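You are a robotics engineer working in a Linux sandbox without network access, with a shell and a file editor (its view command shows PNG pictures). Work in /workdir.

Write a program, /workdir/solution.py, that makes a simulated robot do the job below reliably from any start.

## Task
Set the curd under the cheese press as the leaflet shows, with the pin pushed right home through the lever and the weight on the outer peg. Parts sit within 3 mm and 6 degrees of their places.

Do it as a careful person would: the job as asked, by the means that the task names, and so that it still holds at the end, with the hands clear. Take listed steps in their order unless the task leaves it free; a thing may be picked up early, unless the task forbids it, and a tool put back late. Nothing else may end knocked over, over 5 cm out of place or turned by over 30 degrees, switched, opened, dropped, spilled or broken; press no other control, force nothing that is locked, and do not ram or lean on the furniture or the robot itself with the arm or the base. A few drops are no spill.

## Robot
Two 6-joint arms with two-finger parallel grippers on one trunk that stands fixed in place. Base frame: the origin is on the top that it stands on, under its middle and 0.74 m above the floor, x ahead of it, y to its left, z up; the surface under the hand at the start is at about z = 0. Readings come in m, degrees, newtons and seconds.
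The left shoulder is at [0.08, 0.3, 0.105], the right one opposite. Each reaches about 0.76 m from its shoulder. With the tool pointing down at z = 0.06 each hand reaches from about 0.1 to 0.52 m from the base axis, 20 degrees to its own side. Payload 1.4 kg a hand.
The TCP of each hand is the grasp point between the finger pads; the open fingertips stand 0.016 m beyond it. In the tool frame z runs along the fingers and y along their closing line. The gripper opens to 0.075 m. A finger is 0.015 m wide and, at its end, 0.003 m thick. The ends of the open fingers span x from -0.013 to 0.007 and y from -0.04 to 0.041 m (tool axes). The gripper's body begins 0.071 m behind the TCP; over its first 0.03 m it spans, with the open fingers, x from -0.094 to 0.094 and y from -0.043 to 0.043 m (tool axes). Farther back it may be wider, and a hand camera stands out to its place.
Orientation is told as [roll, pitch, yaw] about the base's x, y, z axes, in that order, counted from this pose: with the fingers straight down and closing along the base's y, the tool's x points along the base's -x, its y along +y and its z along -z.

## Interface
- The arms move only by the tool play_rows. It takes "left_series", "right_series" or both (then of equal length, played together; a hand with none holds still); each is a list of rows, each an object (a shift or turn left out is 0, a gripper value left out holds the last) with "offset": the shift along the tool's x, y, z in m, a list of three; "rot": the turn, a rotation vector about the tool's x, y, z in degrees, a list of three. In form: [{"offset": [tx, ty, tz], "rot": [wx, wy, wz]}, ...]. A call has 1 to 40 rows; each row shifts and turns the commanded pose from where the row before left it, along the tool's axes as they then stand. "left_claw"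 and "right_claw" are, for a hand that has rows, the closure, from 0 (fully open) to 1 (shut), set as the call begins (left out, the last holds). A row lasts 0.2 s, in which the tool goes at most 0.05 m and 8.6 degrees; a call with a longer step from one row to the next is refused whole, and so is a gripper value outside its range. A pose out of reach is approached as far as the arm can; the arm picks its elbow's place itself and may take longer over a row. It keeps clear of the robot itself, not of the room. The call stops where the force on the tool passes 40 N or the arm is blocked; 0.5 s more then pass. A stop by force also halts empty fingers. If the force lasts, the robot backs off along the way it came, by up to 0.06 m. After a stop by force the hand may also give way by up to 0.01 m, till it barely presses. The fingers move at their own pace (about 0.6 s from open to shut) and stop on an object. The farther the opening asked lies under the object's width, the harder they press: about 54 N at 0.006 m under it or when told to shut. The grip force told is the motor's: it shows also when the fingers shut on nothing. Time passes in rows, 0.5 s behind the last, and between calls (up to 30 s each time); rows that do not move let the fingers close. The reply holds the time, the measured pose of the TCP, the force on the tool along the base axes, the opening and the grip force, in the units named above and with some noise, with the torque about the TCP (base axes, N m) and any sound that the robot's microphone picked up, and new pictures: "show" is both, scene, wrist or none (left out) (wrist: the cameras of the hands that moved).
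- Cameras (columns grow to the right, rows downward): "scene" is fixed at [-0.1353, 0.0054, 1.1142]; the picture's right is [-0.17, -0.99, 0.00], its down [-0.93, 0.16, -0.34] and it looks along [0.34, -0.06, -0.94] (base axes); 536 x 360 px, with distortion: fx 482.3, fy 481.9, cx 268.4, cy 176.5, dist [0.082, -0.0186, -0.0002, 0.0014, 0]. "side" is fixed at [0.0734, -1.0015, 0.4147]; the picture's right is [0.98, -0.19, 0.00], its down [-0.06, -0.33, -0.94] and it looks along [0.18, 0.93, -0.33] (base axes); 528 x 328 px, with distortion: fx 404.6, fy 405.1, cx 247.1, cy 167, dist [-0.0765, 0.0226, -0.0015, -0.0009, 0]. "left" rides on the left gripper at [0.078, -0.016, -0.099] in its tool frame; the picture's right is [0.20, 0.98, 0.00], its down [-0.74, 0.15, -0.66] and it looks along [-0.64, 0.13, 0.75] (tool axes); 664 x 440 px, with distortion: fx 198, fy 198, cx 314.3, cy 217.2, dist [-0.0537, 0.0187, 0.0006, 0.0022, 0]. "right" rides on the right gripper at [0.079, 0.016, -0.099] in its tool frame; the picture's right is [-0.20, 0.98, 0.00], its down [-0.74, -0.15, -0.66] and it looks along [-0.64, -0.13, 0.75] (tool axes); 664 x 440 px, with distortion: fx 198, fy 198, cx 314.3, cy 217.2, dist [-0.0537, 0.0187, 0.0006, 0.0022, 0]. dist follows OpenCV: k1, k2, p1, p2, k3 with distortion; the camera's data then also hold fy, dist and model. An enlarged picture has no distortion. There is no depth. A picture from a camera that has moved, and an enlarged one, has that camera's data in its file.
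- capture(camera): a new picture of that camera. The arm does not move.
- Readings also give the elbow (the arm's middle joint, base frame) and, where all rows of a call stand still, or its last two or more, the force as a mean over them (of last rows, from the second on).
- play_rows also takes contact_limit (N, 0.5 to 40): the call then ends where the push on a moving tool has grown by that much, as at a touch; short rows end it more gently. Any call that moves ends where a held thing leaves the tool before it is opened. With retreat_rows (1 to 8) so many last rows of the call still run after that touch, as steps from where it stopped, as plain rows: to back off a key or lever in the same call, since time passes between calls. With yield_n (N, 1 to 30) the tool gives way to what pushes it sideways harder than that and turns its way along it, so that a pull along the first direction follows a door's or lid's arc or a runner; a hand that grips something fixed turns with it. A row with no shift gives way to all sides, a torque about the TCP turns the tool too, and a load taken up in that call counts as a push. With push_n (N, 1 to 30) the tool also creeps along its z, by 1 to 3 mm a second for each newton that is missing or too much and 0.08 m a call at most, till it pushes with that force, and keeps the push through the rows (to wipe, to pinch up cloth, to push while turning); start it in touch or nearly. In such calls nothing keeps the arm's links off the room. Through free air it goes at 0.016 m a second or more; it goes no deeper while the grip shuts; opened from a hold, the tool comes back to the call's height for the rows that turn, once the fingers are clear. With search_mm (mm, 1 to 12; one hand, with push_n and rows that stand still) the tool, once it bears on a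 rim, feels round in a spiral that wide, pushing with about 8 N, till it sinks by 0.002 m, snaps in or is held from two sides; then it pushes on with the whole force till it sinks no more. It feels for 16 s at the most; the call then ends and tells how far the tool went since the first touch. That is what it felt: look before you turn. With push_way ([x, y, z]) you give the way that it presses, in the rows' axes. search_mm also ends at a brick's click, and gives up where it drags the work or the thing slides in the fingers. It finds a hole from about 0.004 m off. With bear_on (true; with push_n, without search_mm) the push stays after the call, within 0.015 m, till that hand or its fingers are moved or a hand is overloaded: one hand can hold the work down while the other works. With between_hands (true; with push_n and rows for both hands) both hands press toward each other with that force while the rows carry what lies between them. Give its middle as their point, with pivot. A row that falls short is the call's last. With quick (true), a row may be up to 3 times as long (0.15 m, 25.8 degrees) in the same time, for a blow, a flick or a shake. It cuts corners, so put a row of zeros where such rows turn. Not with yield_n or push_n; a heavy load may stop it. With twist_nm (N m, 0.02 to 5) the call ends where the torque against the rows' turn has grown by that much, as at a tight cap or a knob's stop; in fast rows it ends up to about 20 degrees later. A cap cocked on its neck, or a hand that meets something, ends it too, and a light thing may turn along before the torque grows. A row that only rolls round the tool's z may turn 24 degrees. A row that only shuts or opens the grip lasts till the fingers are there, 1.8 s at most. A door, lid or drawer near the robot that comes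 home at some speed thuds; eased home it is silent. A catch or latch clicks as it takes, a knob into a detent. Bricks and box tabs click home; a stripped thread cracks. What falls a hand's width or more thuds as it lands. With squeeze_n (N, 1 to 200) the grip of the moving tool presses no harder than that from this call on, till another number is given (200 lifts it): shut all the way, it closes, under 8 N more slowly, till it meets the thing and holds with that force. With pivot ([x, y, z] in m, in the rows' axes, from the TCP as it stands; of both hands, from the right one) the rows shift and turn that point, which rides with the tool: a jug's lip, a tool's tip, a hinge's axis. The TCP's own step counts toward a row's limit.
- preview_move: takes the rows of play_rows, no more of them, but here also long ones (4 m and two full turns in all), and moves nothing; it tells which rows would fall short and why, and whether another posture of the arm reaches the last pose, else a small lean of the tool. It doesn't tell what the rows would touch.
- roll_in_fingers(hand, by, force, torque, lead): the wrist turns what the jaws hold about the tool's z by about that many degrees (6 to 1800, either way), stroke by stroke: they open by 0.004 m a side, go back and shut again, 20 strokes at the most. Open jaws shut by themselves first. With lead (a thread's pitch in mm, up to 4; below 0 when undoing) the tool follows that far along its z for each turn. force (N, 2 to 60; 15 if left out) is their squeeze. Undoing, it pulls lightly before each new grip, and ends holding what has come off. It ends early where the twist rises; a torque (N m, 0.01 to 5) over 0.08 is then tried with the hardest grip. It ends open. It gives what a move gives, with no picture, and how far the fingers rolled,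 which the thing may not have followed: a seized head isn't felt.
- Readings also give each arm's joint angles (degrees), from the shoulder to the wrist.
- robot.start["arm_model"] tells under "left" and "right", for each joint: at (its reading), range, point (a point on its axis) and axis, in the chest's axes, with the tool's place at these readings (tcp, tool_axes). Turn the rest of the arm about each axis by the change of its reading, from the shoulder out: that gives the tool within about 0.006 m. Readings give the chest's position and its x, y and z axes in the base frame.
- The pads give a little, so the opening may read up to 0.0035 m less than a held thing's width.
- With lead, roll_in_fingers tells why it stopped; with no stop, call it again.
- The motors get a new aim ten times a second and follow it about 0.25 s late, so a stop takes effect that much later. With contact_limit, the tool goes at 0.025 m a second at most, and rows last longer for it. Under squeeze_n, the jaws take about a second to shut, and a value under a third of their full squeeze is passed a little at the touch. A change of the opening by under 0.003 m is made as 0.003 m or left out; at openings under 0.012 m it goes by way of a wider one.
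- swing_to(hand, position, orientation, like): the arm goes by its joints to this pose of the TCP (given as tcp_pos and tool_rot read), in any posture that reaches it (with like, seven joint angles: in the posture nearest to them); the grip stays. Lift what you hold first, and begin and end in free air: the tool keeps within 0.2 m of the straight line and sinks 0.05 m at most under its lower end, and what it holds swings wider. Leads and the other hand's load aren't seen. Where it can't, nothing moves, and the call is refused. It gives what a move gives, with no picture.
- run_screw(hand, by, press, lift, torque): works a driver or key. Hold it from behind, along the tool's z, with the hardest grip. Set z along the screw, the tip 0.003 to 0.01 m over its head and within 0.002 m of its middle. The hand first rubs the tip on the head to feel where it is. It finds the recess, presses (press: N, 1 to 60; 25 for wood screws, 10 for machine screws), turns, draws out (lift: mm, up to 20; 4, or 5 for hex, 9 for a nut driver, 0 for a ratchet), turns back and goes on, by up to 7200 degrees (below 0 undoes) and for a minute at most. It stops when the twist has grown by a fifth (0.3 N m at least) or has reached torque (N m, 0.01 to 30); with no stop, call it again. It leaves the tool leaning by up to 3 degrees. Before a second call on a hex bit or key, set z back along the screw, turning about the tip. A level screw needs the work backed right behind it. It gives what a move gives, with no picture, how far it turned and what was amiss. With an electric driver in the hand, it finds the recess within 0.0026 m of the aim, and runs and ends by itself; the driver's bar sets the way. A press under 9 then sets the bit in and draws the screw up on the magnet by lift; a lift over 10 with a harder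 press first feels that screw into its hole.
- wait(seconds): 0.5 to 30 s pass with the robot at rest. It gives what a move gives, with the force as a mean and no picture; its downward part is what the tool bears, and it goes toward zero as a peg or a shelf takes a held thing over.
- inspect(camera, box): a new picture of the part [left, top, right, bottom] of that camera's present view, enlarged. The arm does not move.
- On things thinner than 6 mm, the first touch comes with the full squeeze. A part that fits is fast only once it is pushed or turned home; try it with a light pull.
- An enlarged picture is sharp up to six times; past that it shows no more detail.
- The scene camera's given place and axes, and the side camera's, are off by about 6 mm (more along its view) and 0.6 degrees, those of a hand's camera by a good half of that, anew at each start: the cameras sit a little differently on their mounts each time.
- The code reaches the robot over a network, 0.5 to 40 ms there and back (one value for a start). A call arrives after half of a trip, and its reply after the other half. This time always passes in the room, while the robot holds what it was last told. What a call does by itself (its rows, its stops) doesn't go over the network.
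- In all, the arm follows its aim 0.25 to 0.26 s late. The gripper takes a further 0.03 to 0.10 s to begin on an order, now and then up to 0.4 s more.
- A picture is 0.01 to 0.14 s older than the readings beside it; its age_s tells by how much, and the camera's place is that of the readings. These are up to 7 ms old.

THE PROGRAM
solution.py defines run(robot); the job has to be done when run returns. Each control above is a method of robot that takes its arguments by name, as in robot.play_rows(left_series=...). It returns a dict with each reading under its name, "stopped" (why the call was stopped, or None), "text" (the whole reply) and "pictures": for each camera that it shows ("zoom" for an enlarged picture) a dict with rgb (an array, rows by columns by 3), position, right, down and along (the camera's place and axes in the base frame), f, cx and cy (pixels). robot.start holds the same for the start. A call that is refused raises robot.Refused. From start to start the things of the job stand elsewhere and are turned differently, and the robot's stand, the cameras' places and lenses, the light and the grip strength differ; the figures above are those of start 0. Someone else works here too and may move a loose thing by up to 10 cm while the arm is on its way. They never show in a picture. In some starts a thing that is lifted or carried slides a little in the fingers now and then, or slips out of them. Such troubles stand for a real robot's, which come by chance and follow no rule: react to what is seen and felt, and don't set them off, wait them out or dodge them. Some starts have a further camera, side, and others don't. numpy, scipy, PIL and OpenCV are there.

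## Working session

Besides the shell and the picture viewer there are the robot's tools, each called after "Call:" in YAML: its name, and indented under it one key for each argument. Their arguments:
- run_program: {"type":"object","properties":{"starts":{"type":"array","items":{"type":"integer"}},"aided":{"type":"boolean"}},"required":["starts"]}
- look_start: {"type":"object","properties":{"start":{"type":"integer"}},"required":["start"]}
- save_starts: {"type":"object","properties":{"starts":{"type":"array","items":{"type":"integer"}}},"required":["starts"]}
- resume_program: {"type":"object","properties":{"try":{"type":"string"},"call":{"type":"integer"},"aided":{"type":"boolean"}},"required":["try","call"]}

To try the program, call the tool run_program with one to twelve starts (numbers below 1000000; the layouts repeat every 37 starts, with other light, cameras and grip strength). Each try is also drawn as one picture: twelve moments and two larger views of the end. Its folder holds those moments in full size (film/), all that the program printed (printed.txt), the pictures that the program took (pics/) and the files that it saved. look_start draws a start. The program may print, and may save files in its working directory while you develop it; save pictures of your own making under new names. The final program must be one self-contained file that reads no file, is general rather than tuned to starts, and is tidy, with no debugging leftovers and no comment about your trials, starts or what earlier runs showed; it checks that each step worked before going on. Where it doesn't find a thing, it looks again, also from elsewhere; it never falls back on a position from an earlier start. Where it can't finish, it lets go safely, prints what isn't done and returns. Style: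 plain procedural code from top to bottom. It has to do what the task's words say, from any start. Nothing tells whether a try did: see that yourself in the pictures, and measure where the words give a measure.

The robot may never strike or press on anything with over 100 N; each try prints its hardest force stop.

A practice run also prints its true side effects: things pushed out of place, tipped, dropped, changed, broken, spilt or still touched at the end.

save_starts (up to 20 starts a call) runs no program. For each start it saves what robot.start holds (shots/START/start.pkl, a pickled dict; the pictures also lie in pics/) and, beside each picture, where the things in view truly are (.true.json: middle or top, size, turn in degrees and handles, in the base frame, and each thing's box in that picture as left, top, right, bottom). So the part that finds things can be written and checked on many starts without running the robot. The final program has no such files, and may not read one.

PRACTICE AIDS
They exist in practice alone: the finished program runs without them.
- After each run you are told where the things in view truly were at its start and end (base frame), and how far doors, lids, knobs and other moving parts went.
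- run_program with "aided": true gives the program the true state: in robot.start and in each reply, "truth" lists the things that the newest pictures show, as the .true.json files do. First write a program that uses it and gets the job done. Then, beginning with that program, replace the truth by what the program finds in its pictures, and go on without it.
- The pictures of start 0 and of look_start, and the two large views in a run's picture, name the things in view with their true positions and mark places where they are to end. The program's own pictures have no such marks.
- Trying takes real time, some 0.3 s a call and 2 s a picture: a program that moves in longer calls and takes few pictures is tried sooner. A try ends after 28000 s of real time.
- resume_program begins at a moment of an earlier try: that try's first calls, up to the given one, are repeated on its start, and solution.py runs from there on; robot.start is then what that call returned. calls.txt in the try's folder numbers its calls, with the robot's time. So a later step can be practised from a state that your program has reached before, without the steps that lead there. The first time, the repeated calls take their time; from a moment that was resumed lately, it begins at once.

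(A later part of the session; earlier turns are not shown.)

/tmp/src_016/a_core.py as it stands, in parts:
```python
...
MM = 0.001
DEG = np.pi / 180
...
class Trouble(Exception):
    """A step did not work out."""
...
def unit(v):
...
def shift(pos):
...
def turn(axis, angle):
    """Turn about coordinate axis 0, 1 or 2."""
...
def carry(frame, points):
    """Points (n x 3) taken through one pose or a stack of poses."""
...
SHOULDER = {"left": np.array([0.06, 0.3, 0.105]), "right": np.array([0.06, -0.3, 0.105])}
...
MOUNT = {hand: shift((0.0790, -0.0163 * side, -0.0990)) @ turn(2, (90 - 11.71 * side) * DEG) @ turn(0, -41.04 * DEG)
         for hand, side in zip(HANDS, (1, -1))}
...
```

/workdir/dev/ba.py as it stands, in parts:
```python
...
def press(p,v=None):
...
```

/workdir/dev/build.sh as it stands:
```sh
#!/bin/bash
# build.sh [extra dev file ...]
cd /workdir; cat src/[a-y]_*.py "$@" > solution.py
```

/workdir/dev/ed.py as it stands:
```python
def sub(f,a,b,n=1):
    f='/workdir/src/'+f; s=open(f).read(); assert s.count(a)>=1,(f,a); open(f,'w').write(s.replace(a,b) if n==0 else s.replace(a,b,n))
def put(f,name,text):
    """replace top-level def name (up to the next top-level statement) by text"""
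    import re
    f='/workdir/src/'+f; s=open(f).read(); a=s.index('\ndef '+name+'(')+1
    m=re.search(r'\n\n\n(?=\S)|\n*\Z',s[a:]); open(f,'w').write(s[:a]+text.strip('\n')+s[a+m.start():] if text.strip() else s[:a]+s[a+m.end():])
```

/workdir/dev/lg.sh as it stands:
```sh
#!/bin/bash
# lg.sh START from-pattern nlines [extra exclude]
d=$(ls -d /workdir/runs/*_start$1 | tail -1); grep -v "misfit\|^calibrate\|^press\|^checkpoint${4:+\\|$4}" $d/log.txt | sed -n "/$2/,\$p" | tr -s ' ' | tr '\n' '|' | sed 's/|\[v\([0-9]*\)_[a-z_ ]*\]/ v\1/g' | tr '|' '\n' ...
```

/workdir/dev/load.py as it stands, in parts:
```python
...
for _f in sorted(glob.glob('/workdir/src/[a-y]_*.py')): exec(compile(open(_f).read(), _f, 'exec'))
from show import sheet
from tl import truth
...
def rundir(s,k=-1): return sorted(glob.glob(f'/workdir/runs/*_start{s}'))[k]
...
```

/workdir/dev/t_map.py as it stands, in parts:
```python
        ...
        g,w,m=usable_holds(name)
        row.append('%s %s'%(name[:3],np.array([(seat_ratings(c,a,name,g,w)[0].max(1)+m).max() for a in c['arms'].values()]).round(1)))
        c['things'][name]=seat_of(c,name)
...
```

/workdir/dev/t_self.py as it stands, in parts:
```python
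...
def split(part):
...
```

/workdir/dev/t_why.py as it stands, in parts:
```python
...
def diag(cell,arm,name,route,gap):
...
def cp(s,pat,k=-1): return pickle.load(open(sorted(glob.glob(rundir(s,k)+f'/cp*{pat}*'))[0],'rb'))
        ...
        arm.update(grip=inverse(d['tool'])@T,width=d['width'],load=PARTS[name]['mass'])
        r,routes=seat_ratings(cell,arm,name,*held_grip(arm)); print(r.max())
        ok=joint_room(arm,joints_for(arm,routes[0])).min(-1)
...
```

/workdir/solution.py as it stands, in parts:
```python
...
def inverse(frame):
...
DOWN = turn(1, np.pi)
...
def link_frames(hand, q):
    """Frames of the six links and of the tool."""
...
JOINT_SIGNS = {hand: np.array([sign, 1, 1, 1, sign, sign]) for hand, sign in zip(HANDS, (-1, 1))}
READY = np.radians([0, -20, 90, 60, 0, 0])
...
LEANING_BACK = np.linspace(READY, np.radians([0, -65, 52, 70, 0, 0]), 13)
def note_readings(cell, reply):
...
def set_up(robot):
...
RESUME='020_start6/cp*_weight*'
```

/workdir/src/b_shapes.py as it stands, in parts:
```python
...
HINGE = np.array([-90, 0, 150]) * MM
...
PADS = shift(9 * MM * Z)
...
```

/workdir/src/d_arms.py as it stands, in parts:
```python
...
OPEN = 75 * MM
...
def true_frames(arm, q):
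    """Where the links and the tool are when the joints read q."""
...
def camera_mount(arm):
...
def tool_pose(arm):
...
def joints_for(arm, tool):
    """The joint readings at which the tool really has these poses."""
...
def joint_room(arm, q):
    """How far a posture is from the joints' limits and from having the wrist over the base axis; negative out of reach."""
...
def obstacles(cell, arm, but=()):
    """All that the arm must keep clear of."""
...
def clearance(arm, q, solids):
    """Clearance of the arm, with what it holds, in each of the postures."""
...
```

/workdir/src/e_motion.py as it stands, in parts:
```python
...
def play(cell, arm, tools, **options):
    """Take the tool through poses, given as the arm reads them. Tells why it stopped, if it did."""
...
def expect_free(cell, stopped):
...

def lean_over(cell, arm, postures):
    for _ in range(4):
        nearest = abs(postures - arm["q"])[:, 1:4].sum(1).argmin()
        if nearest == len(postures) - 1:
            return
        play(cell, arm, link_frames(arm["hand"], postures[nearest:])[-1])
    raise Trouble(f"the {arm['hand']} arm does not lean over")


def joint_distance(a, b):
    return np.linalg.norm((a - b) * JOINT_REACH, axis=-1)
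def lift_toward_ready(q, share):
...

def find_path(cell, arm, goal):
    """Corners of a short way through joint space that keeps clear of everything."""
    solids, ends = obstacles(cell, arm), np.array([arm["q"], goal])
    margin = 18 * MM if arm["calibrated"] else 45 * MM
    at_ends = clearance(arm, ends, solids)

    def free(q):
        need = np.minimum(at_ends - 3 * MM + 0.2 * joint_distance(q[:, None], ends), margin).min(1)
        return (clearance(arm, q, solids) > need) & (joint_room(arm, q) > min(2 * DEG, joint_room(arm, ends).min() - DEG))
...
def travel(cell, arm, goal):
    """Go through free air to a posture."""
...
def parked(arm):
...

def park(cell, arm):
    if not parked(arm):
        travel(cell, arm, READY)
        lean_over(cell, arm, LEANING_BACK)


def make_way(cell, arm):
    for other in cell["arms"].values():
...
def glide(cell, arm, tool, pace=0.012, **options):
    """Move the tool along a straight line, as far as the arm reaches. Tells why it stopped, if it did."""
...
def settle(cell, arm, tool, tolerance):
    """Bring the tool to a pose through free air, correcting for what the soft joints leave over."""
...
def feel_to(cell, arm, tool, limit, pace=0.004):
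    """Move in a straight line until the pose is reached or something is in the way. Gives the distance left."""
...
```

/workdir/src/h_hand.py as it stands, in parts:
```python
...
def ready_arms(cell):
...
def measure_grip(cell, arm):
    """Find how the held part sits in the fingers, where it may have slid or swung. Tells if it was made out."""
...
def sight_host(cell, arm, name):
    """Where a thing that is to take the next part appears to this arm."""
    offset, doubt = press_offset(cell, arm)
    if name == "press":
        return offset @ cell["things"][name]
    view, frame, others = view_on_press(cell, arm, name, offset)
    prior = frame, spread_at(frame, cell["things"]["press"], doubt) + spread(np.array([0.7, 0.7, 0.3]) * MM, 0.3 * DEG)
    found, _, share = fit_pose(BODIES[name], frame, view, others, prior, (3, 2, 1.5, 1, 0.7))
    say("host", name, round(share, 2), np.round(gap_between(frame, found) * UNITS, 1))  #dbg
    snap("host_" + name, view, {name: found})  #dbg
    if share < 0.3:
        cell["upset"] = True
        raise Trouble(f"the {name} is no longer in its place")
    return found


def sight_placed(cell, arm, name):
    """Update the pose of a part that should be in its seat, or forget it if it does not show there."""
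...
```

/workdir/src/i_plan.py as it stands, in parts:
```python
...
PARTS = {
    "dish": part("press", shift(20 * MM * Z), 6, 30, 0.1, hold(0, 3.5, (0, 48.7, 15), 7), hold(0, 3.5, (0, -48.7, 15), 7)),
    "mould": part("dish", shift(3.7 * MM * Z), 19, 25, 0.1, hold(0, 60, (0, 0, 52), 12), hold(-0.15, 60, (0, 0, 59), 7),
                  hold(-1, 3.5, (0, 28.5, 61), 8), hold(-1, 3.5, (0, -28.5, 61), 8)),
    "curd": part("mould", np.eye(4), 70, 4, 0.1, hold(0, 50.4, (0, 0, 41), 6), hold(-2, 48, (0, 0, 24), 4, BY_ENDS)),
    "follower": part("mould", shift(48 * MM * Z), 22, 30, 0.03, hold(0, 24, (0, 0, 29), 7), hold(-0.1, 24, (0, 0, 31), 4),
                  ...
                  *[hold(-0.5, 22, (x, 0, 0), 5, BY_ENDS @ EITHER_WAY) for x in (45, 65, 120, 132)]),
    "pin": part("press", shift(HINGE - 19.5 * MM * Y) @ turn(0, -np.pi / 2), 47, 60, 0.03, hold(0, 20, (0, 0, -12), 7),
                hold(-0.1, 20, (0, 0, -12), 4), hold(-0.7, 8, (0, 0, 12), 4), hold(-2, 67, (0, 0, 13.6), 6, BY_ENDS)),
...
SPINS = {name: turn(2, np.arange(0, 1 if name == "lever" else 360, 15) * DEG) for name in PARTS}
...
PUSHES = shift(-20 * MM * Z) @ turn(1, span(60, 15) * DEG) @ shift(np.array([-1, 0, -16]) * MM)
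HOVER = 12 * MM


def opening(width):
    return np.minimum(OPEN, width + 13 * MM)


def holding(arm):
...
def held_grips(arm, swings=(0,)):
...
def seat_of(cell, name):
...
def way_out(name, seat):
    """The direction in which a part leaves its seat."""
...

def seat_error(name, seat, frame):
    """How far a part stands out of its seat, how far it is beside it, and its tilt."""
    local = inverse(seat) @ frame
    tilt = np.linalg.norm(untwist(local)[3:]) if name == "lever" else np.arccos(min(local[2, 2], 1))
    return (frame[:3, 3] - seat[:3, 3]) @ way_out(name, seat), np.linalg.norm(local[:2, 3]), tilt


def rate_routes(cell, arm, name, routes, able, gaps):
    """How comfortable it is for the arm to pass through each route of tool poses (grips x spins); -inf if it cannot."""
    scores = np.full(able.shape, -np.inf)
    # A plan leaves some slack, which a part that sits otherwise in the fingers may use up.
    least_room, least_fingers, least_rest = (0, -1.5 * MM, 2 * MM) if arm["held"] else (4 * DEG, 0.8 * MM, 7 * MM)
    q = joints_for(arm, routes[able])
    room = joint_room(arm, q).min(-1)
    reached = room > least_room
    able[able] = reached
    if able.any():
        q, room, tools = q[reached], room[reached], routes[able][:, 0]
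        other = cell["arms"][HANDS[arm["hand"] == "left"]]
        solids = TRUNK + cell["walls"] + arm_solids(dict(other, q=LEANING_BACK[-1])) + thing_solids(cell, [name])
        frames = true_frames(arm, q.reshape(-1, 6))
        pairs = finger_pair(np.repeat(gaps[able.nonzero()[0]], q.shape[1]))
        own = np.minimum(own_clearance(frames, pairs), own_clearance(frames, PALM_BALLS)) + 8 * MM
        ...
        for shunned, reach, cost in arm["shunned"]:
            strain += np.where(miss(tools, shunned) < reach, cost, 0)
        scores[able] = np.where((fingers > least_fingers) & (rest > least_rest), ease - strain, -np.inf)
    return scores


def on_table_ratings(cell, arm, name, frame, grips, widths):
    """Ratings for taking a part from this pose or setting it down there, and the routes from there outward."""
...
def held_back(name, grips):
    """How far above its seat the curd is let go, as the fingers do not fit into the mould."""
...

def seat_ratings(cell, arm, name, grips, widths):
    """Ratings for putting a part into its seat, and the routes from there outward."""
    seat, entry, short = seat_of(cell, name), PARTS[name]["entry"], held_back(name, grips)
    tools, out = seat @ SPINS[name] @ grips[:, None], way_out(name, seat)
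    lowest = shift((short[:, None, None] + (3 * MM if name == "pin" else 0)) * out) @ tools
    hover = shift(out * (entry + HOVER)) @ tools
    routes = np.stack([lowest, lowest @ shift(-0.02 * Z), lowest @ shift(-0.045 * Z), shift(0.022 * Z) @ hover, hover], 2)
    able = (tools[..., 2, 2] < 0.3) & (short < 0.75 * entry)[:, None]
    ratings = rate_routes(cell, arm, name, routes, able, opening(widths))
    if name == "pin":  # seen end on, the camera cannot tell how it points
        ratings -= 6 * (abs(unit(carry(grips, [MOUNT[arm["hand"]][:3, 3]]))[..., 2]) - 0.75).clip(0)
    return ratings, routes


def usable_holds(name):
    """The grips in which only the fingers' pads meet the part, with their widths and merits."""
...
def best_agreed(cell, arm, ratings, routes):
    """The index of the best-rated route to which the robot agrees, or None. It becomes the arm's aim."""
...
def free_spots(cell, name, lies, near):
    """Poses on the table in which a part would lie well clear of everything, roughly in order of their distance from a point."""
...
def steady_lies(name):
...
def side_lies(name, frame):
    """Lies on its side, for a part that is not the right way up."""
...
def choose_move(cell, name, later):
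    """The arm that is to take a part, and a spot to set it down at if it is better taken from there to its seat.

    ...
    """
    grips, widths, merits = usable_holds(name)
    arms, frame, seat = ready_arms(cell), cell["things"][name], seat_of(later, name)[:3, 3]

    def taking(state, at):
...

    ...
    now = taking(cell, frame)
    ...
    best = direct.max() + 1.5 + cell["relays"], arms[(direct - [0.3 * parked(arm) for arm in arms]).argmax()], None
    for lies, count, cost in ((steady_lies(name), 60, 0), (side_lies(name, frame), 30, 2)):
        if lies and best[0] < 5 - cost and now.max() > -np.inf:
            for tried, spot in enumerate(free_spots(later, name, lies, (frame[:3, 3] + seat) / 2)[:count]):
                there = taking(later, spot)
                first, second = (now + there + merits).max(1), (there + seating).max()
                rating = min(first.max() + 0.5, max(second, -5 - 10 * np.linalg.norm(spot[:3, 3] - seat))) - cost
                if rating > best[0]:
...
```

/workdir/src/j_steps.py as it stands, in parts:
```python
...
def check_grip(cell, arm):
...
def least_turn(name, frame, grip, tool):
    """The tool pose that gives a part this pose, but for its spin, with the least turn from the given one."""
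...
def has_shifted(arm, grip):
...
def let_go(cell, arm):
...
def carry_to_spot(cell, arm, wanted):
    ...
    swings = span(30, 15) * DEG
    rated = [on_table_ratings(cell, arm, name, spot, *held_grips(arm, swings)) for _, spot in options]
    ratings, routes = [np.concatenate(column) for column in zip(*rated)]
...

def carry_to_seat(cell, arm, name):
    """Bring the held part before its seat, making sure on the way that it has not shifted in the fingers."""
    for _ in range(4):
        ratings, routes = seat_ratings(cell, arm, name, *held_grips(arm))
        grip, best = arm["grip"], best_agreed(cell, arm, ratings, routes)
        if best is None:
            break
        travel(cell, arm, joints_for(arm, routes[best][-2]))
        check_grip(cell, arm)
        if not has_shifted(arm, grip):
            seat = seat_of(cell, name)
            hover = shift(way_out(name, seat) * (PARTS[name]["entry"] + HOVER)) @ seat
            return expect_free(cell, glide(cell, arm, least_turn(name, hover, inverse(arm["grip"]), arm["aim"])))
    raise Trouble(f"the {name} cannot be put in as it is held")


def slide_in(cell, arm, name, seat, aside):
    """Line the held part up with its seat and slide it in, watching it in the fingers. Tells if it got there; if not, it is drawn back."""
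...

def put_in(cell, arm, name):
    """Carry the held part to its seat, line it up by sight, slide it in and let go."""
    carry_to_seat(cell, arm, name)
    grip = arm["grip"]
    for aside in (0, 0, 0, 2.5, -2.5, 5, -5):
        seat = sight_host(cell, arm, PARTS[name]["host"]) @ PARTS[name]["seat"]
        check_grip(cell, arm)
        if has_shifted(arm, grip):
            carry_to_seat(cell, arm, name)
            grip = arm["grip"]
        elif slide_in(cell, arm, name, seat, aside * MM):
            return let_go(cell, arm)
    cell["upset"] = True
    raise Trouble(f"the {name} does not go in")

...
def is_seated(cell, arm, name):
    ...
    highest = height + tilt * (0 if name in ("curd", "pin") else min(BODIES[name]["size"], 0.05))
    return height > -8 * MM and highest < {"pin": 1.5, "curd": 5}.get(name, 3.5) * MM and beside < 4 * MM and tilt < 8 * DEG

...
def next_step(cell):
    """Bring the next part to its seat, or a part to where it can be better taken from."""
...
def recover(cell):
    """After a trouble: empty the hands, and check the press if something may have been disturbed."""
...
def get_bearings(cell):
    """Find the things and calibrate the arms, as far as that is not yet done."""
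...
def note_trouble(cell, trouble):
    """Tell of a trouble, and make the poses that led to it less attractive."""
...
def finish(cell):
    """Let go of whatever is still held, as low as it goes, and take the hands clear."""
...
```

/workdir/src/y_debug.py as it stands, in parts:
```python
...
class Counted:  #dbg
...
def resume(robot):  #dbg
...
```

```bash
cd /workdir; ls runs/020_start11 | grep -v "pkl"; cat runs/021_start6/log.txt | tail; grep -n -B6 "not lean over" runs/020_start11/log.txt | cut -c1-250 | head -30; grep -n -B3 "no free way" runs/020_start15/log.txt | cut -c1-200
```

```text
calls.txt
film
film.png
log.txt
pics
printed.txt
solution.py
[v002_press]
placed pin [0.71 0.95 0.98] [-0.2  1.  -1.5  1.8 -0.8 -0. ]
[v003_on_pin]
seated pin [1.5 1.  2. ]
TEXT 437 play_rows ['stops so far: 1, the hardest at 45 N']
press 0.81 [ 0.6 -0.1  0.9  0.  -0.1  0. ]
[v004_press]
placed pin [0.61 0.95 0.99] [ 0.2  1.3 -1.8  1.3 -0.4 -0. ]
[v005_on_pin]
seated pin [1.8 1.3 1.4]
500-TEXT 539 play_rows ["right hand out of reach, approached as far as the arm can: row 8 (row 8: the arm can't take that pose from this posture; short by 0.025 m and 4.0 degrees)"]
501-search near pin 0
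502-[v144_wide_pin]
503-TEXT 545 play_rows ["left hand out of reach, approached as far as the arm can: row 8 (row 8: the arm can't take that pose from this posture; short by 0.02 m and 3.0 degrees)"]
504-TEXT 546 play_rows ["left hand out of reach, approached as far as the arm can: row 1 (row 1: the arm can't take that pose from this posture; short by 0.018 m and 3.0 degrees)"]
505-TEXT 547 play_rows ["left hand out of reach, approached as far as the arm can: row 2 (row 2: the arm can't take that pose from this posture; short by 0.027 m and 4.0 degrees)"]
506:TROUBLE the left arm does not lean over
--
533-search near pin 0
534-[v153_wide_pin]
535-TEXT 596 play_rows ["right hand out of reach, approached as far as the arm can: row 7 (row 7: the arm can't take that pose from this posture; short by 0.028 m and 4.0 degrees)"]
536-TEXT 598 play_rows ["left hand out of reach, approached as far as the arm can: row 8 (row 8: the arm can't take that pose from this posture; short by 0.02 m and 3.0 degrees)"]
537-TEXT 599 play_rows ["left hand out of reach, approached as far as the arm can: row 2 (row 2: the arm can't take that pose from this posture; short by 0.023 m and 3.0 degrees)"]
538-TEXT 600 play_rows ["left hand out of reach, approached as far as the arm can: row 2 (row 2: the arm can't take that pose from this posture; short by 0.026 m and 4.0 degrees)"]
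539:TROUBLE the left arm does not lean over
515-[v134_gripw_lever]
516-grip lever 0.57 0.56 [-0.1 -0.1  0.5 -0.6 -1.3  0.1] 0.0135
517-plan left 5.14 2 [-53. -11. 146.  59. -16.  48.] vetoes 0
518:TROUBLE the left arm has no free way
--
719-[v189_grip_lever]
720-grip lever 0.77 0.77 [-0.3  0.1  0.9  0.2 -0.4  0.3] 0.0135
721-plan left 5.16 2 [ 45.  -5. 141.  60.  11. -31.] vetoes 0
722:TROUBLE the left arm has no free way
```

```bash
cd /workdir; sed -n '540,552p' runs/020_start11/calls.txt | cut -c1-260; grep -h "TEXT" runs/020_start11/log.txt | awk '{print $2,$4,$15,$16}' | tr '\n' ';'; echo; dev/lg.sh 15 "v132" 12;  dev/lg.sh 15 "v188" 12
```

```text
540 942.5 s play_rows
541 946.3 s play_rows
542 946.3 s inspect
543 950.3 s play_rows
544 953.6 s play_rows
545 956.1 s play_rows
546 957.0 s play_rows
547 958.0 s play_rows
548 959.7 s play_rows
549 960.9 s play_rows
550 963.0 s play_rows
551 965.1 s play_rows
552 965.1 s inspect
6 ["right can: row;17 ["right can: row;97 ["left can: row;148 ["left can: row;397 ["left can: row;398 ["left can: row;412 ["right can: row;418 ["left can: row;434 ["right can: row;435 ["right can: row;441 ["left can: row;477 ["left can: row;485 ["right can: row;486 ["right can: row;494 ["left can: row;496 ["right can: row;501 ["right can: row;503 ["left can: row;511 ["right can: row;512 ["right can: row;522 ["left can: row;533 ["left can: row;539 ["right can: row;545 ["left can: row;546 ["left can: row;547 ["left can: row;550 ["left can: row;567 ["right can: row;580 ["right can: row;582 ["left can: row;591 ["right can: row;596 ["right can: row;598 ["left can: row;599 ["left can: row;600 ["left can: row;603 ["left can: row;644 ["right can: row;
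[v132_look_lever]
plan left 4.82 87 [ 95. 5. 129. 57. 12. -40.] vetoes 0
settle [-0.31 0.31 0.11 -0.03 -0.28 0.05] 3
feel [ 1.1 -1. -0.9 -0.1 -0.1 0.3] [-1. 0.7 2.1] None
closed lever 0.0135 [ 0.4 -1.2 -0.7 -0.1 0. 0.4] v133 v134
grip lever 0.57 0.56 [-0.1 -0.1 0.5 -0.6 -1.3 0.1] 0.0135
plan left 5.14 2 [-53. -11. 146. 59. -16. 48.] vetoes 0
TROUBLE the left arm has no free way
plan left 2.62 7 [104. 13. 122. 61. 12. -31.] vetoes 0 v135 v136
grip lever 0.58 0.62 [ 0.2 -0. 1.1 -0.3 -0.7 0.4] 0.0135
settle [-0.4 1.19 -0.18 0.33 0.05 0.19] 2
feel [-1.3 1.7 -2.6 0.6 0.5 -0. ] [ 0.7 -1.6 3.7] None
[v188_look_lever]
plan left 4.87 102 [ 52. -10. 145. 51. -21. 74.] vetoes 0
settle [ 0.24 -0.13 0.13 -0.32 -0.06 -0.12] 1
feel [-0.1 -0.2 0.1 -0.1 0.4 0.2] [ 1.1 -0.8 1.6] None
closed lever 0.0135 [ 0.2 -0. 0.5 0.4 -0. 0. ] v189
grip lever 0.77 0.77 [-0.3 0.1 0.9 0.2 -0.4 0.3] 0.0135
plan left 5.16 2 [ 45. -5. 141. 60. 11. -31.] vetoes 0
TROUBLE the left arm has no free way
plan left 2.57 27 [ 51. -10. 144. 44. -21. 94.] vetoes 0 v190
grip lever 0.75 0.75 [-0.1 -0.1 0.5 0.3 -0.1 0.3] 0.0135
settle [ 0.09 -0.95 -0.48 0.03 -0.1 0.15] 1
feel [ 0.4 -0.9 -0.3 -0. -0.3 0.3] [-0.2 -0.2 1.9] None
```

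```bash
cd /workdir; cat > dev/x_swing.py <<'E'
def swing(cell, arm, q):
    tool = link_frames(arm["hand"], q)[-1] @ inverse(DOWN)
    like = np.insert(np.degrees(q * JOINT_SIGNS[arm["hand"]]) + (0, 0, 0, 0, 90, 0), 2, 0)
    try:
        r = cell["robot"].swing_to(hand=arm["hand"], position=tool[:3, 3].tolist(), orientation=Rotation.from_matrix(tool[:3, :3]).as_euler("xyz", degrees=True).tolist(), like=like.tolist())
    except cell["robot"].Refused as e:
        print("refused", e); return
    note_readings(cell, r)
    print(r["t"], arm["hand"], np.degrees(arm["q"] - q).round(1), r["stopped"], [l for l in r["text"].split("\n") if not l.startswith(("left", "right", "chest", "t:"))])
def run(robot):
    cell = set_up(robot)
    for arm in cell["arms"].values():
        for q in (LEANING_BACK[-1], READY, LEANING_BACK[-1], READY + np.radians([5, 0, 0, 0, 4, 3]), LEANING_BACK[-1]):
            swing(cell, arm, q)
E
dev/build.sh dev/x_swing.py; echo "RESUME=''" >> solution.py
```

```text
(no output)
```

Call:
run_program:
  starts: [11]

```text
start 11: the program ran to its end; ended at 8 s after 12 calls; force stops 0; side effects: none; picture: runs/022_start11/film.png
truly, at the start (base frame, m): whey dish middle [0.43, 0.085, 0.011], turned 9.0 degrees; cheese mould middle [0.162, 0.027, 0.035], turned 35.0 degrees; cheese curd middle [0.222, 0.285, 0.028], turned -64.0 degrees; wooden follower middle [0.434, -0.155, 0.018], turned -39.0 degrees; push rod middle [0.221, -0.348, 0.022], turned -127.0 degrees; press lever middle [0.476, -0.415, 0.035], turned -87.0 degrees; pivot pin middle [0.283, -0.252, 0.01], turned -93.0 degrees; iron weight middle [0.335, -0.438, 0.023], turned -47.0 degrees; pin rest middle [0.35, -0.325, 0.014], turned -90.0 degrees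; lever rest middle [0.476, -0.417, 0.007], turned -87.0 degrees; curd slate middle [0.262, 0.24, 0.004], turned -109.0 degrees; rod rest middle [0.255, -0.415, 0.01], turned -90.0 degrees; ripening cheese middle [0.65, -0.465, 0.034], turned -90.0 degrees; leaflet middle [0.629, -0.034, 0.133], turned -90.0 degrees; ripening cheese middle [0.65, -0.54, 0.034], turned -90.0 degrees; ripening slats middle [0.65, -0.54, 0.007], turned -90.0 degrees
truly, at the end (base frame, m): whey dish middle [0.43, 0.085, 0.011], turned 9.0 degrees; cheese mould middle [0.162, 0.027, 0.035], turned 35.0 degrees; cheese curd middle [0.222, 0.285, 0.028], turned -64.0 degrees; wooden follower middle [0.434, -0.155, 0.018], turned -39.0 degrees; push rod middle [0.221, -0.348, 0.022], turned -127.0 degrees; press lever middle [0.476, -0.415, 0.035], turned -87.0 degrees; pivot pin middle [0.283, -0.252, 0.01], turned -93.0 degrees; iron weight middle [0.335, -0.438, 0.023], turned -47.0 degrees; pin rest middle [0.35, -0.325, 0.014], turned -90.0 degrees; curd slate middle [0.262, 0.24, 0.004], turned -109.0 degrees; rod rest middle [0.255, -0.415, 0.01], turned -90.0 degrees; lever rest middle [0.476, -0.417, 0.007], turned -87.0 degrees; leaflet middle [0.629, -0.034, 0.133], turned -90.0 degrees; ripening cheese middle [0.65, -0.465, 0.034], turned -90.0 degrees
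refused it found no way there; nothing moved
5.4 left [ 0.1  0.3 -0.3  0.3  0.3  0.1] None []
refused it found no way there; nothing moved
6.2 left [-0.2  0.2 -0.2  0.3 -0.4  0. ] None []
refused it found no way there; nothing moved
refused it found no way there; nothing moved
6.9 right [-0.2 -0.1  0.2  0.1 -0.4 -0.1] None []
refused it found no way there; nothing moved
7.7 right [-0.2  0.2 -0.2  0.1 -0.7 -0.4] None []
refused it found no way there; nothing moved
```

```bash
cd /workdir/dev; python - <<'E'
from ed import *
sub('i_plan.py','shift(HINGE - 19.5 * MM * Y)','shift(HINGE - 20.7 * MM * Y)')
sub('i_plan.py','''    # A plan leaves some slack, which a part that sits otherwise in the fingers may use up.
    least_room, least_fingers, least_rest = (0, -1.5 * MM, 2 * MM) if arm["held"] else (4 * DEG, 0.8 * MM, 7 * MM)
''','')
sub('i_plan.py','reached = room > least_room','reached = room > 0')
sub('i_plan.py','''        scores[able] = np.where((fingers > least_fingers) & (rest > least_rest), ease - strain, -np.inf)''',
'''        tight = (room < 4 * DEG) | (fingers < 0.8 * MM) | (rest < 7 * MM)
        scores[able] = np.where((fingers > -1.5 * MM) & (rest > 2 * MM), ease - strain - 2 * tight, -np.inf)''')
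put('i_plan.py','opening','''
def opening(width):
    return np.where(width < 10 * MM, 14.5 * MM, np.minimum(OPEN, width + 13 * MM))
''')
sub('i_plan.py','''    arms, frame, seat = ready_arms(cell), cell["things"][name], seat_of(later, name)[:3, 3]
''','''    arms, frame = ready_arms(cell), cell["things"][name]
''')
sub('i_plan.py','''    for lies, count, cost in ((steady_lies(name), 60, 0), (side_lies(name, frame), 30, 2)):''',
'''    between = 0.22 * X + np.mean([SHOULDER[arms[ratings.max(1).argmax()]["hand"]] for ratings in (now, seating)], axis=0) * (1, 1, 0)
    for lies, count, cost in ((steady_lies(name), 90, 0), (side_lies(name, frame), 40, 2)):''')
sub('i_plan.py','free_spots(later, name, lies, (frame[:3, 3] + seat) / 2)','free_spots(later, name, lies, between)')
sub('i_plan.py','np.linalg.norm(spot[:3, 3] - seat))) - cost','np.linalg.norm(spot[:3, 3] - between))) - cost')
put('e_motion.py','lean_over','''
def lean_over(cell, arm, postures):
    """Go on from the nearest of these postures to the last. Tells if the arm got there."""
    for _ in range(5):
        nearest = abs(postures - arm["q"])[:, 1:4].sum(1).argmin()
        if nearest == len(postures) - 1:
            return True
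        play(cell, arm, link_frames(arm["hand"], postures[nearest:])[-1])
    return False
''')
put('e_motion.py','park','''
def park(cell, arm):
    for _ in range(0 if parked(arm) else 3):
        travel(cell, arm, READY)
        if lean_over(cell, arm, LEANING_BACK):
            return
''')
put('e_motion.py','find_path','''
def shortest_free_way(nodes, free):
    """The corners of the shortest free way from the first posture to the second, through any of the others, or None."""
    lengths, checked = joint_distance(nodes[:, None], nodes) + 0.02, set()
    for _ in range(400):
        before = dijkstra(lengths, indices=1, return_predecessors=True)[1]
        if before[0] < 0:
            break
        route = [0]
        while route[-1] != 1:
            route.append(before[route[-1]])
        for a, b in zip(route, route[1:]):
            if (a, b) not in checked and not free(np.linspace(nodes[a], nodes[b], 2 + int(lengths[a, b] / 0.012))).all():
                lengths[a, b] = lengths[b, a] = 0
                break
            checked.add((a, b))
        else:
            return nodes[route[1:]]
    return None


def find_path(cell, arm, goal):
    """Corners of a short way through joint space that keeps clear of everything."""
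    solids, ends = obstacles(cell, arm), np.array([arm["q"], goal])
    margin = 18 * MM if arm["calibrated"] else 45 * MM
    at_ends = clearance(arm, ends, solids)

    def free(q):
        need = np.minimum(at_ends - 3 * MM + recovery * joint_distance(q[:, None], ends), margin).min(1)
        return (clearance(arm, q, solids) > need) & (joint_room(arm, q) > min(2 * DEG, joint_room(arm, ends).min() - DEG))

    between = [ends[0] + share * (ends[1] - ends[0]) for share in (0, 0.25, 0.5, 0.75, 1)]
    raised = [joints_for(arm, shift(rise * Z) @ true_frames(arm, q)[-1]) for q in between for rise in (0.03, 0.06, 0.1, 0.15)]
    folded = np.array([lift_toward_ready(q, share) for q in between for share in (0.15, 0.3, 0.5, 0.75, 1)])
    for recovery, scatter in ((0.2, 20 * DEG), (0.1, 30 * DEG), (0.04, 12 * DEG), (0.04, 40 * DEG)):
        nodes = np.vstack([raised, folded, np.repeat(folded, 4, 0) + cell["dice"].normal(0, scatter, (4 * len(folded), 6))])
        nodes = nodes[joint_room(arm, nodes) > 3 * DEG]
        corners = shortest_free_way(np.vstack([ends, nodes[free(nodes)]]), free)
        if corners is not None:
            return corners
    raise Trouble(f"the {arm['hand']} arm has no free way")
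''')
sub('h_hand.py','''        raise Trouble(f"the {name} is no longer in its place")
    return found
''','''        raise Trouble(f"the {name} is no longer in its place")
    # The play in the stack's joints is used to keep it over the middle of the press.
    inward = ((offset @ cell["things"]["press"])[:3, 3] - found[:3, 3]) * (1, 1, 0) * (name != "lever")
    return shift(unit(inward) * min(np.linalg.norm(inward), 0.7 * MM)) @ found
''')
sub('j_steps.py','{"pin": 1.5,','{"pin": 1.4,')
put('j_steps.py','run','''
def run(robot):
    cell = set_up(robot) if not RESUME else resume(robot)
    cell["robot"] = Counted(robot) if not RESUME else cell["robot"]  #dbg
    attempts = [0] * (len(PARTS) + 1)
    while max(attempts) < 10:
        attempts[len(cell["fitted"])] += 1
        try:
            recover(cell)
            get_bearings(cell)
            if len(cell["fitted"]) == len(PARTS):
                break
            next_step(cell)
        except (Trouble, robot.Refused) as trouble:
            note_trouble(cell, trouble)
    finish(cell)
    say("END", cell["fitted"])  #dbg
    missing = [name for name in PARTS if name not in cell["fitted"]]
    print("Not done: " + ", ".join(missing) if missing else "The curd is under the press.")
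''')
E
cat > t_c.py <<'E'
from t_why import *
say=print
for s,p,n in ((15,'236','lever'),(11,'262','pin'),(11,'624','pin')):
    cell=cp(s,p); t=time.time()
    for k in range(3): choose_move(cell,n,cell)
    print(time.time()-t)
E
python t_c.py; python t_map.py | grep "0.265\|0.115\|0.215"
```

```text
12.23619294166565
0.25 0.115 dis [2.8 2.6] mou [2.8 2.8] cur [2.4 2.6] fol [2.7 2.8] rod [3.  2.8] lev [2.  2.4] pin [-1.   2.5] wei [2.9 2.9]
0.25 0.215 dis [2.8 1.7] mou [2.8 2.5] cur [2.6 2.3] fol [2.7 2.5] rod [2.9 2.5] lev [-inf  1.8] pin [-1.4  2.1] wei [2.9 2.8]
0.25 0.265 dis [ 2.8 -inf] mou [2.6 2.3] cur [2.6 2.1] fol [2.8 2.3] rod [2.8 2.3] lev [-inf  1.5] pin [-1.1 -inf] wei [2.9 2.7]
0.3 0.115 dis [2.8 2.5] mou [2.8 2.7] cur [2.6 2.6] fol [2.7 2.8] rod [3.  2.8] lev [1.8 2. ] pin [1.7 2.4] wei [2.9 2.9]
0.3 0.215 dis [ 2.8 -inf] mou [2.8 2.5] cur [2.6 2.2] fol [2.8 2.5] rod [3.  2.4] lev [-1.1  1.6] pin [1.6 2.1] wei [2.9 2.8]
0.3 0.265 dis [ 2.8 -inf] mou [2.8 2.3] cur [2.6 2. ] fol [2.8 2.3] rod [3.  2.2] lev [-inf  1.4] pin [1.9 1.2] wei [2.9 2.6]Traceback (most recent call last):
  File "/workdir/dev/t_c.py", line 4, in <module>
    cell=cp(s,p); t=time.time()
  File "/workdir/dev/t_why.py", line 16, in cp
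    def cp(s,pat,k=-1): return pickle.load(open(sorted(glob.glob(rundir(s,k)+f'/cp*{pat}*'))[0],'rb'))
                                                ~~~~~~~~~~~~~~~~~~~~~~~~~~~~~~~~~~~~~~~~~~~~^^^
IndexError: list index out of range
```

```bash
cd /workdir/dev; python - <<'E'
from ed import *
sub('j_steps.py','while max(attempts) < 10:','while attempts[len(cell["fitted"])] < 12:')
s=open('t_why.py').read()
s=s.replace("sorted(glob.glob(rundir(s,k)+f'/cp*{pat}*'))[0]","sorted(glob.glob(f'/workdir/runs/*_start{s}/cp*{pat}*'))[k]").replace('held_grip(','held_grips(')
open('t_why.py','w').write(s)
s=open('load.py').read()
s=s.replace("from show import sheet","say=print\nfrom show import sheet")
open('load.py','w').write(s)
E
sed -i '/^say=print/d' t_c.py; python t_c.py
```

```text
choose lever [-inf -inf] -6.18 left [ 212.  -96.   11.   -0.   -0. -100.]
choose lever [-inf -inf] -5.99 left [269. -98.  11.   0.   0. -20.]
choose lever [-inf -inf] -5.86 left [291. -85.  11.   0.   0. -60.]
12.12073278427124
choose pin [-inf -inf] 4.51 right [ 134. -128.   10.  -91.   52.   91.]
choose pin [-inf -inf] 4.57 right [152.  28.  10. -47.  81.  47.]
choose pin [-inf -inf] 4.51 right [168.  16.  10. -91.  52.  91.]
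28.880710124969482
choose pin [-inf 0.93] 4.77 right [142.  -8.  10. -77.  64.  77.]
choose pin [-inf 0.93] 4.93 right [171. -58.  10. -77.  64.  77.]
choose pin [-inf 0.93] 4.66 right [120. -10.  10. -31.  86.  31.]
20.722134828567505
```

```bash
cd /workdir/dev; cat > t_g.py <<'E'
from t_why import *
cell=cp(15,'236'); name='lever'
g,w,m=usable_holds(name)
R=cell['arms']['right']; L=cell['arms']['left']
free=dict(cell,things={})
tab=np.max([on_table_ratings(free,R,name,shift((0.3,-0.2,0))@lie,g,w)[0].max(1) for lie in steady_lies(name)],axis=0)
seat=seat_of(cell,name)
for a in (R,L):
    r,routes=seat_ratings(cell,a,name,g,w); r=r[:,0]
    print(a['hand'])
    for i in np.flatnonzero(r>-np.inf)[:30]: print(i,w[i],(g[i]@PADS)[:3,3].round(3),g[i][:3,2].round(2),g[i][:3,0].round(2),r[i].round(2),tab[i].round(2))
    ok=np.flatnonzero(tab>-np.inf); room=joint_room(a,joints_for(a,routes[ok,0])).min(-1)
    for i in ok[np.argsort(-room)[:7]]: print('  ',i,(g[i]@PADS)[:3,3].round(3),g[i][:3,2].round(2),g[i][:3,0].round(2),tab[i].round(1),diag(cell,a,name,routes[i,0],opening(w[i])))
E
python t_g.py
```

```text
right
239 0.022 [ 0.12 -0.    0.  ] [-0.17  0.98 -0.  ] [-0.98 -0.17  0.  ] -1.45 -inf
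241 0.022 [ 0.12 -0.    0.  ] [-0.94 -0.34  0.  ] [ 0.34 -0.94  0.  ] 1.74 -inf
242 0.022 [ 0.12 -0.    0.  ] [-0.87 -0.5   0.  ] [ 0.5  -0.87  0.  ] 1.71 -inf
251 0.022 [ 0.12  0.   -0.  ] [-0.94  0.34  0.  ] [ 0.34  0.94 -0.  ] 1.89 -inf
252 0.022 [ 0.12  0.   -0.  ] [-0.87  0.5   0.  ] [ 0.5   0.87 -0.  ] 1.86 -inf
253 0.022 [ 0.12 -0.   -0.  ] [-0.77  0.64  0.  ] [ 0.64  0.77 -0.  ] 1.82 -inf
254 0.022 [ 0.12 -0.   -0.  ] [-0.64  0.77  0.  ] [ 0.77  0.64 -0.  ] 1.79 -inf
255 0.022 [ 0.12 -0.   -0.  ] [-0.5   0.87  0.  ] [ 0.87  0.5  -0.  ] 1.04 -inf
275 0.022 [ 0.13 -0.    0.  ] [-0.17  0.98 -0.  ] [-0.98 -0.17  0.  ] -1.38 -inf
277 0.022 [ 0.13 -0.    0.  ] [-0.87 -0.5   0.  ] [ 0.5  -0.87  0.  ] 1.73 -inf
286 0.022 [ 0.13  0.   -0.  ] [-0.87  0.5   0.  ] [ 0.5   0.87 -0.  ] 1.89 -inf
287 0.022 [ 0.13 -0.   -0.  ] [-0.77  0.64  0.  ] [ 0.64  0.77 -0.  ] 1.85 -inf
288 0.022 [ 0.13 -0.   -0.  ] [-0.64  0.77  0.  ] [ 0.77  0.64 -0.  ] 1.82 -inf
289 0.022 [ 0.13 -0.   -0.  ] [-0.5   0.87  0.  ] [ 0.87  0.5  -0.  ] 1.26 -inf
   9 [ 0.06  0.   -0.  ] [ 0.64  0.   -0.77] [-0.77  0.   -0.64] -0.2 room [-57. -57. -57. -57. -57.]
   10 [ 0.06  0.   -0.  ] [ 0.5   0.   -0.87] [-0.87  0.   -0.5 ] 2.2 room [-57. -57. -57. -57. -57.]
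   11 [ 0.06  0.   -0.  ] [ 0.34  0.   -0.94] [-0.94  0.   -0.34] 2.4 room [-57. -57. -57. -57. -57.]
   12 [ 0.06  0.   -0.  ] [ 0.17  0.   -0.98] [-0.98  0.   -0.17] 2.5 room [-57. -57. -57. -57. -57.]
   13 [0.06 0.   0.  ] [ 0.  0. -1.] [-1.  0. -0.] 2.7 room [-57. -57. -57. -57. -57.]
   14 [0.06 0.   0.  ] [-0.17  0.   -0.98] [-0.98  0.    0.17] 2.6 room [-57. -57. -57. -57. -57.]
   15 [0.06 0.   0.  ] [-0.34  0.   -0.94] [-0.94  0.    0.34] 2.6 room [-57. -57. -57. -57. -57.]
left
   25 [ 0.06 -0.   -0.  ] [-0.17  0.   -0.98] [ 0.98 -0.   -0.17] 2.5 room [ 7.  2. -4. -8. -3.] q[ 13.  -3.  83.  96. -10. -74.] own 153 126
   15 [0.06 0.   0.  ] [-0.34  0.   -0.94] [-0.94  0.    0.34] 2.6 room [ 7.  2. -4. -8. -3.] q[-14.  -3.  91.  96. -20.  79.] own 149 123
   14 [0.06 0.   0.  ] [-0.17  0.   -0.98] [-0.98  0.    0.17] 2.6 room [ 7.  2. -4. -8. -3.] q[ -7.  -4.  88.  96. -10.  86.] own 152 127
   24 [ 0.06 -0.   -0.  ] [-0.34  0.   -0.94] [ 0.94 -0.   -0.34] 2.3 room [ 7.  2. -4. -8. -3.] q[  5.  -4.  84.  96. -20. -81.] own 155 128
   52 [0.08 0.   0.  ] [-0.17  0.   -0.98] [-0.98  0.    0.17] 2.6 room [ 6.  1. -5. -9. -4.] q[-12.  -3.  87.  97. -10.  81.] own 151 125
   63 [ 0.08 -0.   -0.  ] [-0.17  0.   -0.98] [ 0.98 -0.   -0.17] 2.5 room [ 6.  1. -5. -9. -4.] q[  8.  -3.  84.  97. -10. -79.] own 152 126
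   26 [ 0.06 -0.    0.  ] [-0.  0. -1.] [ 1. -0. -0.] 2.7 room [ 6.  1. -5. -9. -4.] q[ 20.  -1.  82.  97.  -0. -67.] own 149 122
```

```bash
cd /workdir/dev; python - <<'E'
from ed import *
sub('i_plan.py','''HOVER = 12 * MM
''','''HOVER = 12 * MM
# The lever goes in level or, where the hand cannot rise so high, with this share of its way made by rocking on the rod.
ROCKS = np.array([0, 0.4, 0.75])
ROD_TOP = shift((0.102, 0, -0.011))
''')
sub('i_plan.py','''def seat_error(''','''def backed_out(name, seat, stretch):
    """The poses that a part may have so far out of its seat."""
    if name == "lever":
        return seat @ shift(stretch * np.outer(1 - ROCKS, Z)) @ ROD_TOP @ turn(1, stretch * ROCKS / 0.087) @ inverse(ROD_TOP)
    return shift(stretch * way_out(name, seat)) @ seat @ SPINS[name]


def seat_error(''')
put('i_plan.py','seat_ratings','''
def seat_ratings(cell, arm, name, grips, widths):
    """Ratings for putting a part into its seat, and the routes from there outward."""
    seat, entry, short = seat_of(cell, name), PARTS[name]["entry"], held_back(name, grips)
    rocks, retreat = (ROCKS, 0.02) if name == "lever" else (np.zeros(1), 0.045)
    lowest = shift(short[:, None, None] * Z) @ backed_out(name, seat, 3 * MM * (name == "pin")) @ grips[:, None]
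    hover = backed_out(name, seat, entry + HOVER) @ grips[:, None]
    routes = np.stack([lowest, lowest @ shift(-retreat / 2 * Z), lowest @ shift(-retreat * Z), shift(0.022 * np.outer(1 - rocks, Z)) @ hover, hover], 2)
    able = (lowest[..., 2, 2] < 0.3) & (short < 0.75 * entry)[:, None]
    ratings = rate_routes(cell, arm, name, routes, able, opening(widths)) - 0.8 * rocks
    if name == "pin":  # seen end on, the camera cannot tell how it points
        ratings -= 6 * (abs(unit(carry(grips, [MOUNT[arm["hand"]][:3, 3]]))[..., 2]) - 0.75).clip(0)
    return ratings, routes
''')
put('j_steps.py','carry_to_seat','''
def carry_to_seat(cell, arm, name):
    """Bring the held part before its seat, making sure on the way that it has not shifted in the fingers. Gives the way in."""
    for _ in range(4):
        ratings, routes = seat_ratings(cell, arm, name, *held_grips(arm))
        grip, best = arm["grip"], best_agreed(cell, arm, ratings, routes)
        if best is None:
            break
        travel(cell, arm, joints_for(arm, routes[best][-2]))
        check_grip(cell, arm)
        if not has_shifted(arm, grip):
            hover = backed_out(name, seat_of(cell, name), PARTS[name]["entry"] + HOVER)[best[1]]
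            expect_free(cell, glide(cell, arm, least_turn(name, hover, inverse(arm["grip"]), arm["aim"])))
            return best[1]
    raise Trouble(f"the {name} cannot be put in as it is held")
''')
put('j_steps.py','slide_in','''
def slide_in(cell, arm, name, seat, way, aside):
    """Line the held part up with its seat and slide it in, watching it in the fingers. Tells if it got there; if not, it is drawn back."""
    entry, out, grip = PARTS[name]["entry"], way_out(name, seat), inverse(arm["grip"])
    sight = seat[:3, 3] + entry * out - (tool_pose(arm) @ camera_mount(arm))[:3, 3]
    seat = shift(aside * (seat[:3, 1] if name == "lever" else unit(sight - out * (sight @ out)))) @ seat
    # The lever comes down clear of the fork's back wall, and goes up to that wall at the bottom.
    clear = shift(4 * MM * seat[:3, 0] * (name == "lever")) @ seat
    stops = [(clear, entry - 11 * MM)] * (name in ("lever", "pin")) + [(seat, held_back(name, grip[None])[0])]

    def tool_at(frame, stretch):
        return least_turn(name, backed_out(name, frame, stretch)[way], grip, arm["aim"])

    settle(cell, arm, tool_at(clear, entry + 4 * MM), 0.5 * MM)
    inside = False
    try:
        for frame, stretch in stops:
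            if name == "lever" and frame is seat:
                feel_to(cell, arm, tool_at(clear, 3 * MM), 12)
                glide(cell, arm, tool_at(seat, 3 * MM), 0.002, contact_limit=12)
            feel_to(cell, arm, tool_at(frame, stretch), 20 if name == "pin" else 12)
            measure_grip(cell, arm)
            height, beside, tilt = seat_error(name, backed_out(name, seat, stretch)[way], tool_pose(arm) @ arm["grip"])
            say("inside", name, np.round([height * 1000, beside * 1000, tilt / DEG], 1))  #dbg
            inside = height < (9 * MM if name in ("curd", "pin") and frame is seat else 4.5 * MM) and beside < 8 * MM and tilt < 8 * DEG
            if not inside:
                break
    finally:
        if not inside:
            glide(cell, arm, tool_at(clear, entry + HOVER), 0.008)
    return inside
''')
put('j_steps.py','put_in','''
def put_in(cell, arm, name):
    """Carry the held part to its seat, line it up by sight, slide it in and let go."""
    way, grip = carry_to_seat(cell, arm, name), arm["grip"]
    for aside in (0, 0, 0, 2.5, -2.5, 5, -5):
        seat = sight_host(cell, arm, PARTS[name]["host"]) @ PARTS[name]["seat"]
        check_grip(cell, arm)
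        if has_shifted(arm, grip):
            way, grip = carry_to_seat(cell, arm, name), arm["grip"]
        elif slide_in(cell, arm, name, seat, way, aside * MM):
            return let_go(cell, arm)
    cell["upset"] = True
    raise Trouble(f"the {name} does not go in")
''')
s=open('t_map.py').read()
s=s.replace("g,w,m=usable_holds(name)","g,w,m=usable_holds(name)\n        if name=='lever': g,w,m=g[(w<0.02)&(g[:,2,2]<-0.8)],w[(w<0.02)&(g[:,2,2]<-0.8)],m[(w<0.02)&(g[:,2,2]<-0.8)]").replace("row.append(","if name in ('lever','pin'): row.append(")
open('t_map.py','w').write(s)
E
python t_map.py | paste - - ; python t_c.py
```

```text
0.25 -0.235 lev [-inf  -1.] pin [2.6 2.2]	0.25 -0.185 lev [-inf  1.4] pin [2.8 2.7]
0.25 -0.135 lev [2.2 2. ] pin [2.8 2.7]	0.25 -0.085 lev [2.4 2.2] pin [2.8 2.8]
0.25 -0.035 lev [2.4 2.4] pin [2.7 2.8]	0.25 0.015 lev [2.4 2.4] pin [2.7 2.8]
0.25 0.065 lev [2.2 2.4] pin [2.1 2.6]	0.25 0.115 lev [2.  2.4] pin [-1.   2.5]
0.25 0.165 lev [1.4 2. ] pin [-1.   2.3]	0.25 0.215 lev [0.7 1.8] pin [-1.4  2.1]
0.25 0.265 lev [-0.8 -inf] pin [-1.1 -inf]	0.25 0.315 lev [-inf -inf] pin [ 1.6 -inf]
0.25 0.365 lev [ -1. -inf] pin [ 2.2 -inf]	0.3 -0.235 lev [-inf -0.8] pin [2.5 2.3]
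0.3 -0.185 lev [-inf  1.6] pin [2.6 2.5]	0.3 -0.135 lev [-0.6  2.1] pin [2.6 2.6]
0.3 -0.085 lev [2.1 2.1] pin [2.6 2.6]	0.3 -0.035 lev [2.2 2.2] pin [2.5 2.6]
0.3 0.015 lev [2.2 2.2] pin [2.4 2.6]	0.3 0.065 lev [2.  2.2] pin [2.  2.5]
0.3 0.115 lev [1.7 2. ] pin [1.7 2.4]	0.3 0.165 lev [1.2 1.9] pin [1.5 2.2]
0.3 0.215 lev [ 0.7 -inf] pin [1.6 2.1]	0.3 0.265 lev [-0.7 -inf] pin [1.9 1.2]
0.3 0.315 lev [-inf -inf] pin [ 2.1 -2.7]	0.3 0.365 lev [-0.8 -inf] pin [ 2.3 -inf]
[ 0.52  0.42  0.   -0.01  0.   -1.58] [ 0.3   0.32  0.   -0.   -0.   -1.57]	
choose lever [-inf -inf] 1.83 left [179. 106.  11.   0.   0. 180.]
choose lever [-inf -inf] 1.78 left [450. 353.  11.   0.   0. 100.]
choose lever [-inf -inf] 1.83 left [160. 137.  11.   0.   0. 180.]
12.548025608062744
choose pin [-inf -inf] 4.51 right [ 134. -128.   10.  -91.   52.   91.]
choose pin [-inf -inf] 4.57 right [152.  28.  10. -47.  81.  47.]
choose pin [-inf -inf] 4.51 right [168.  16.  10. -91.  52.  91.]
27.606526851654053
choose pin [-inf 0.93] 4.77 right [142.  -8.  10. -77.  64.  77.]
choose pin [-inf 0.93] 4.93 right [171. -58.  10. -77.  64.  77.]
choose pin [-inf 0.93] 4.66 right [120. -10.  10. -31.  86.  31.]
21.670506954193115
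```

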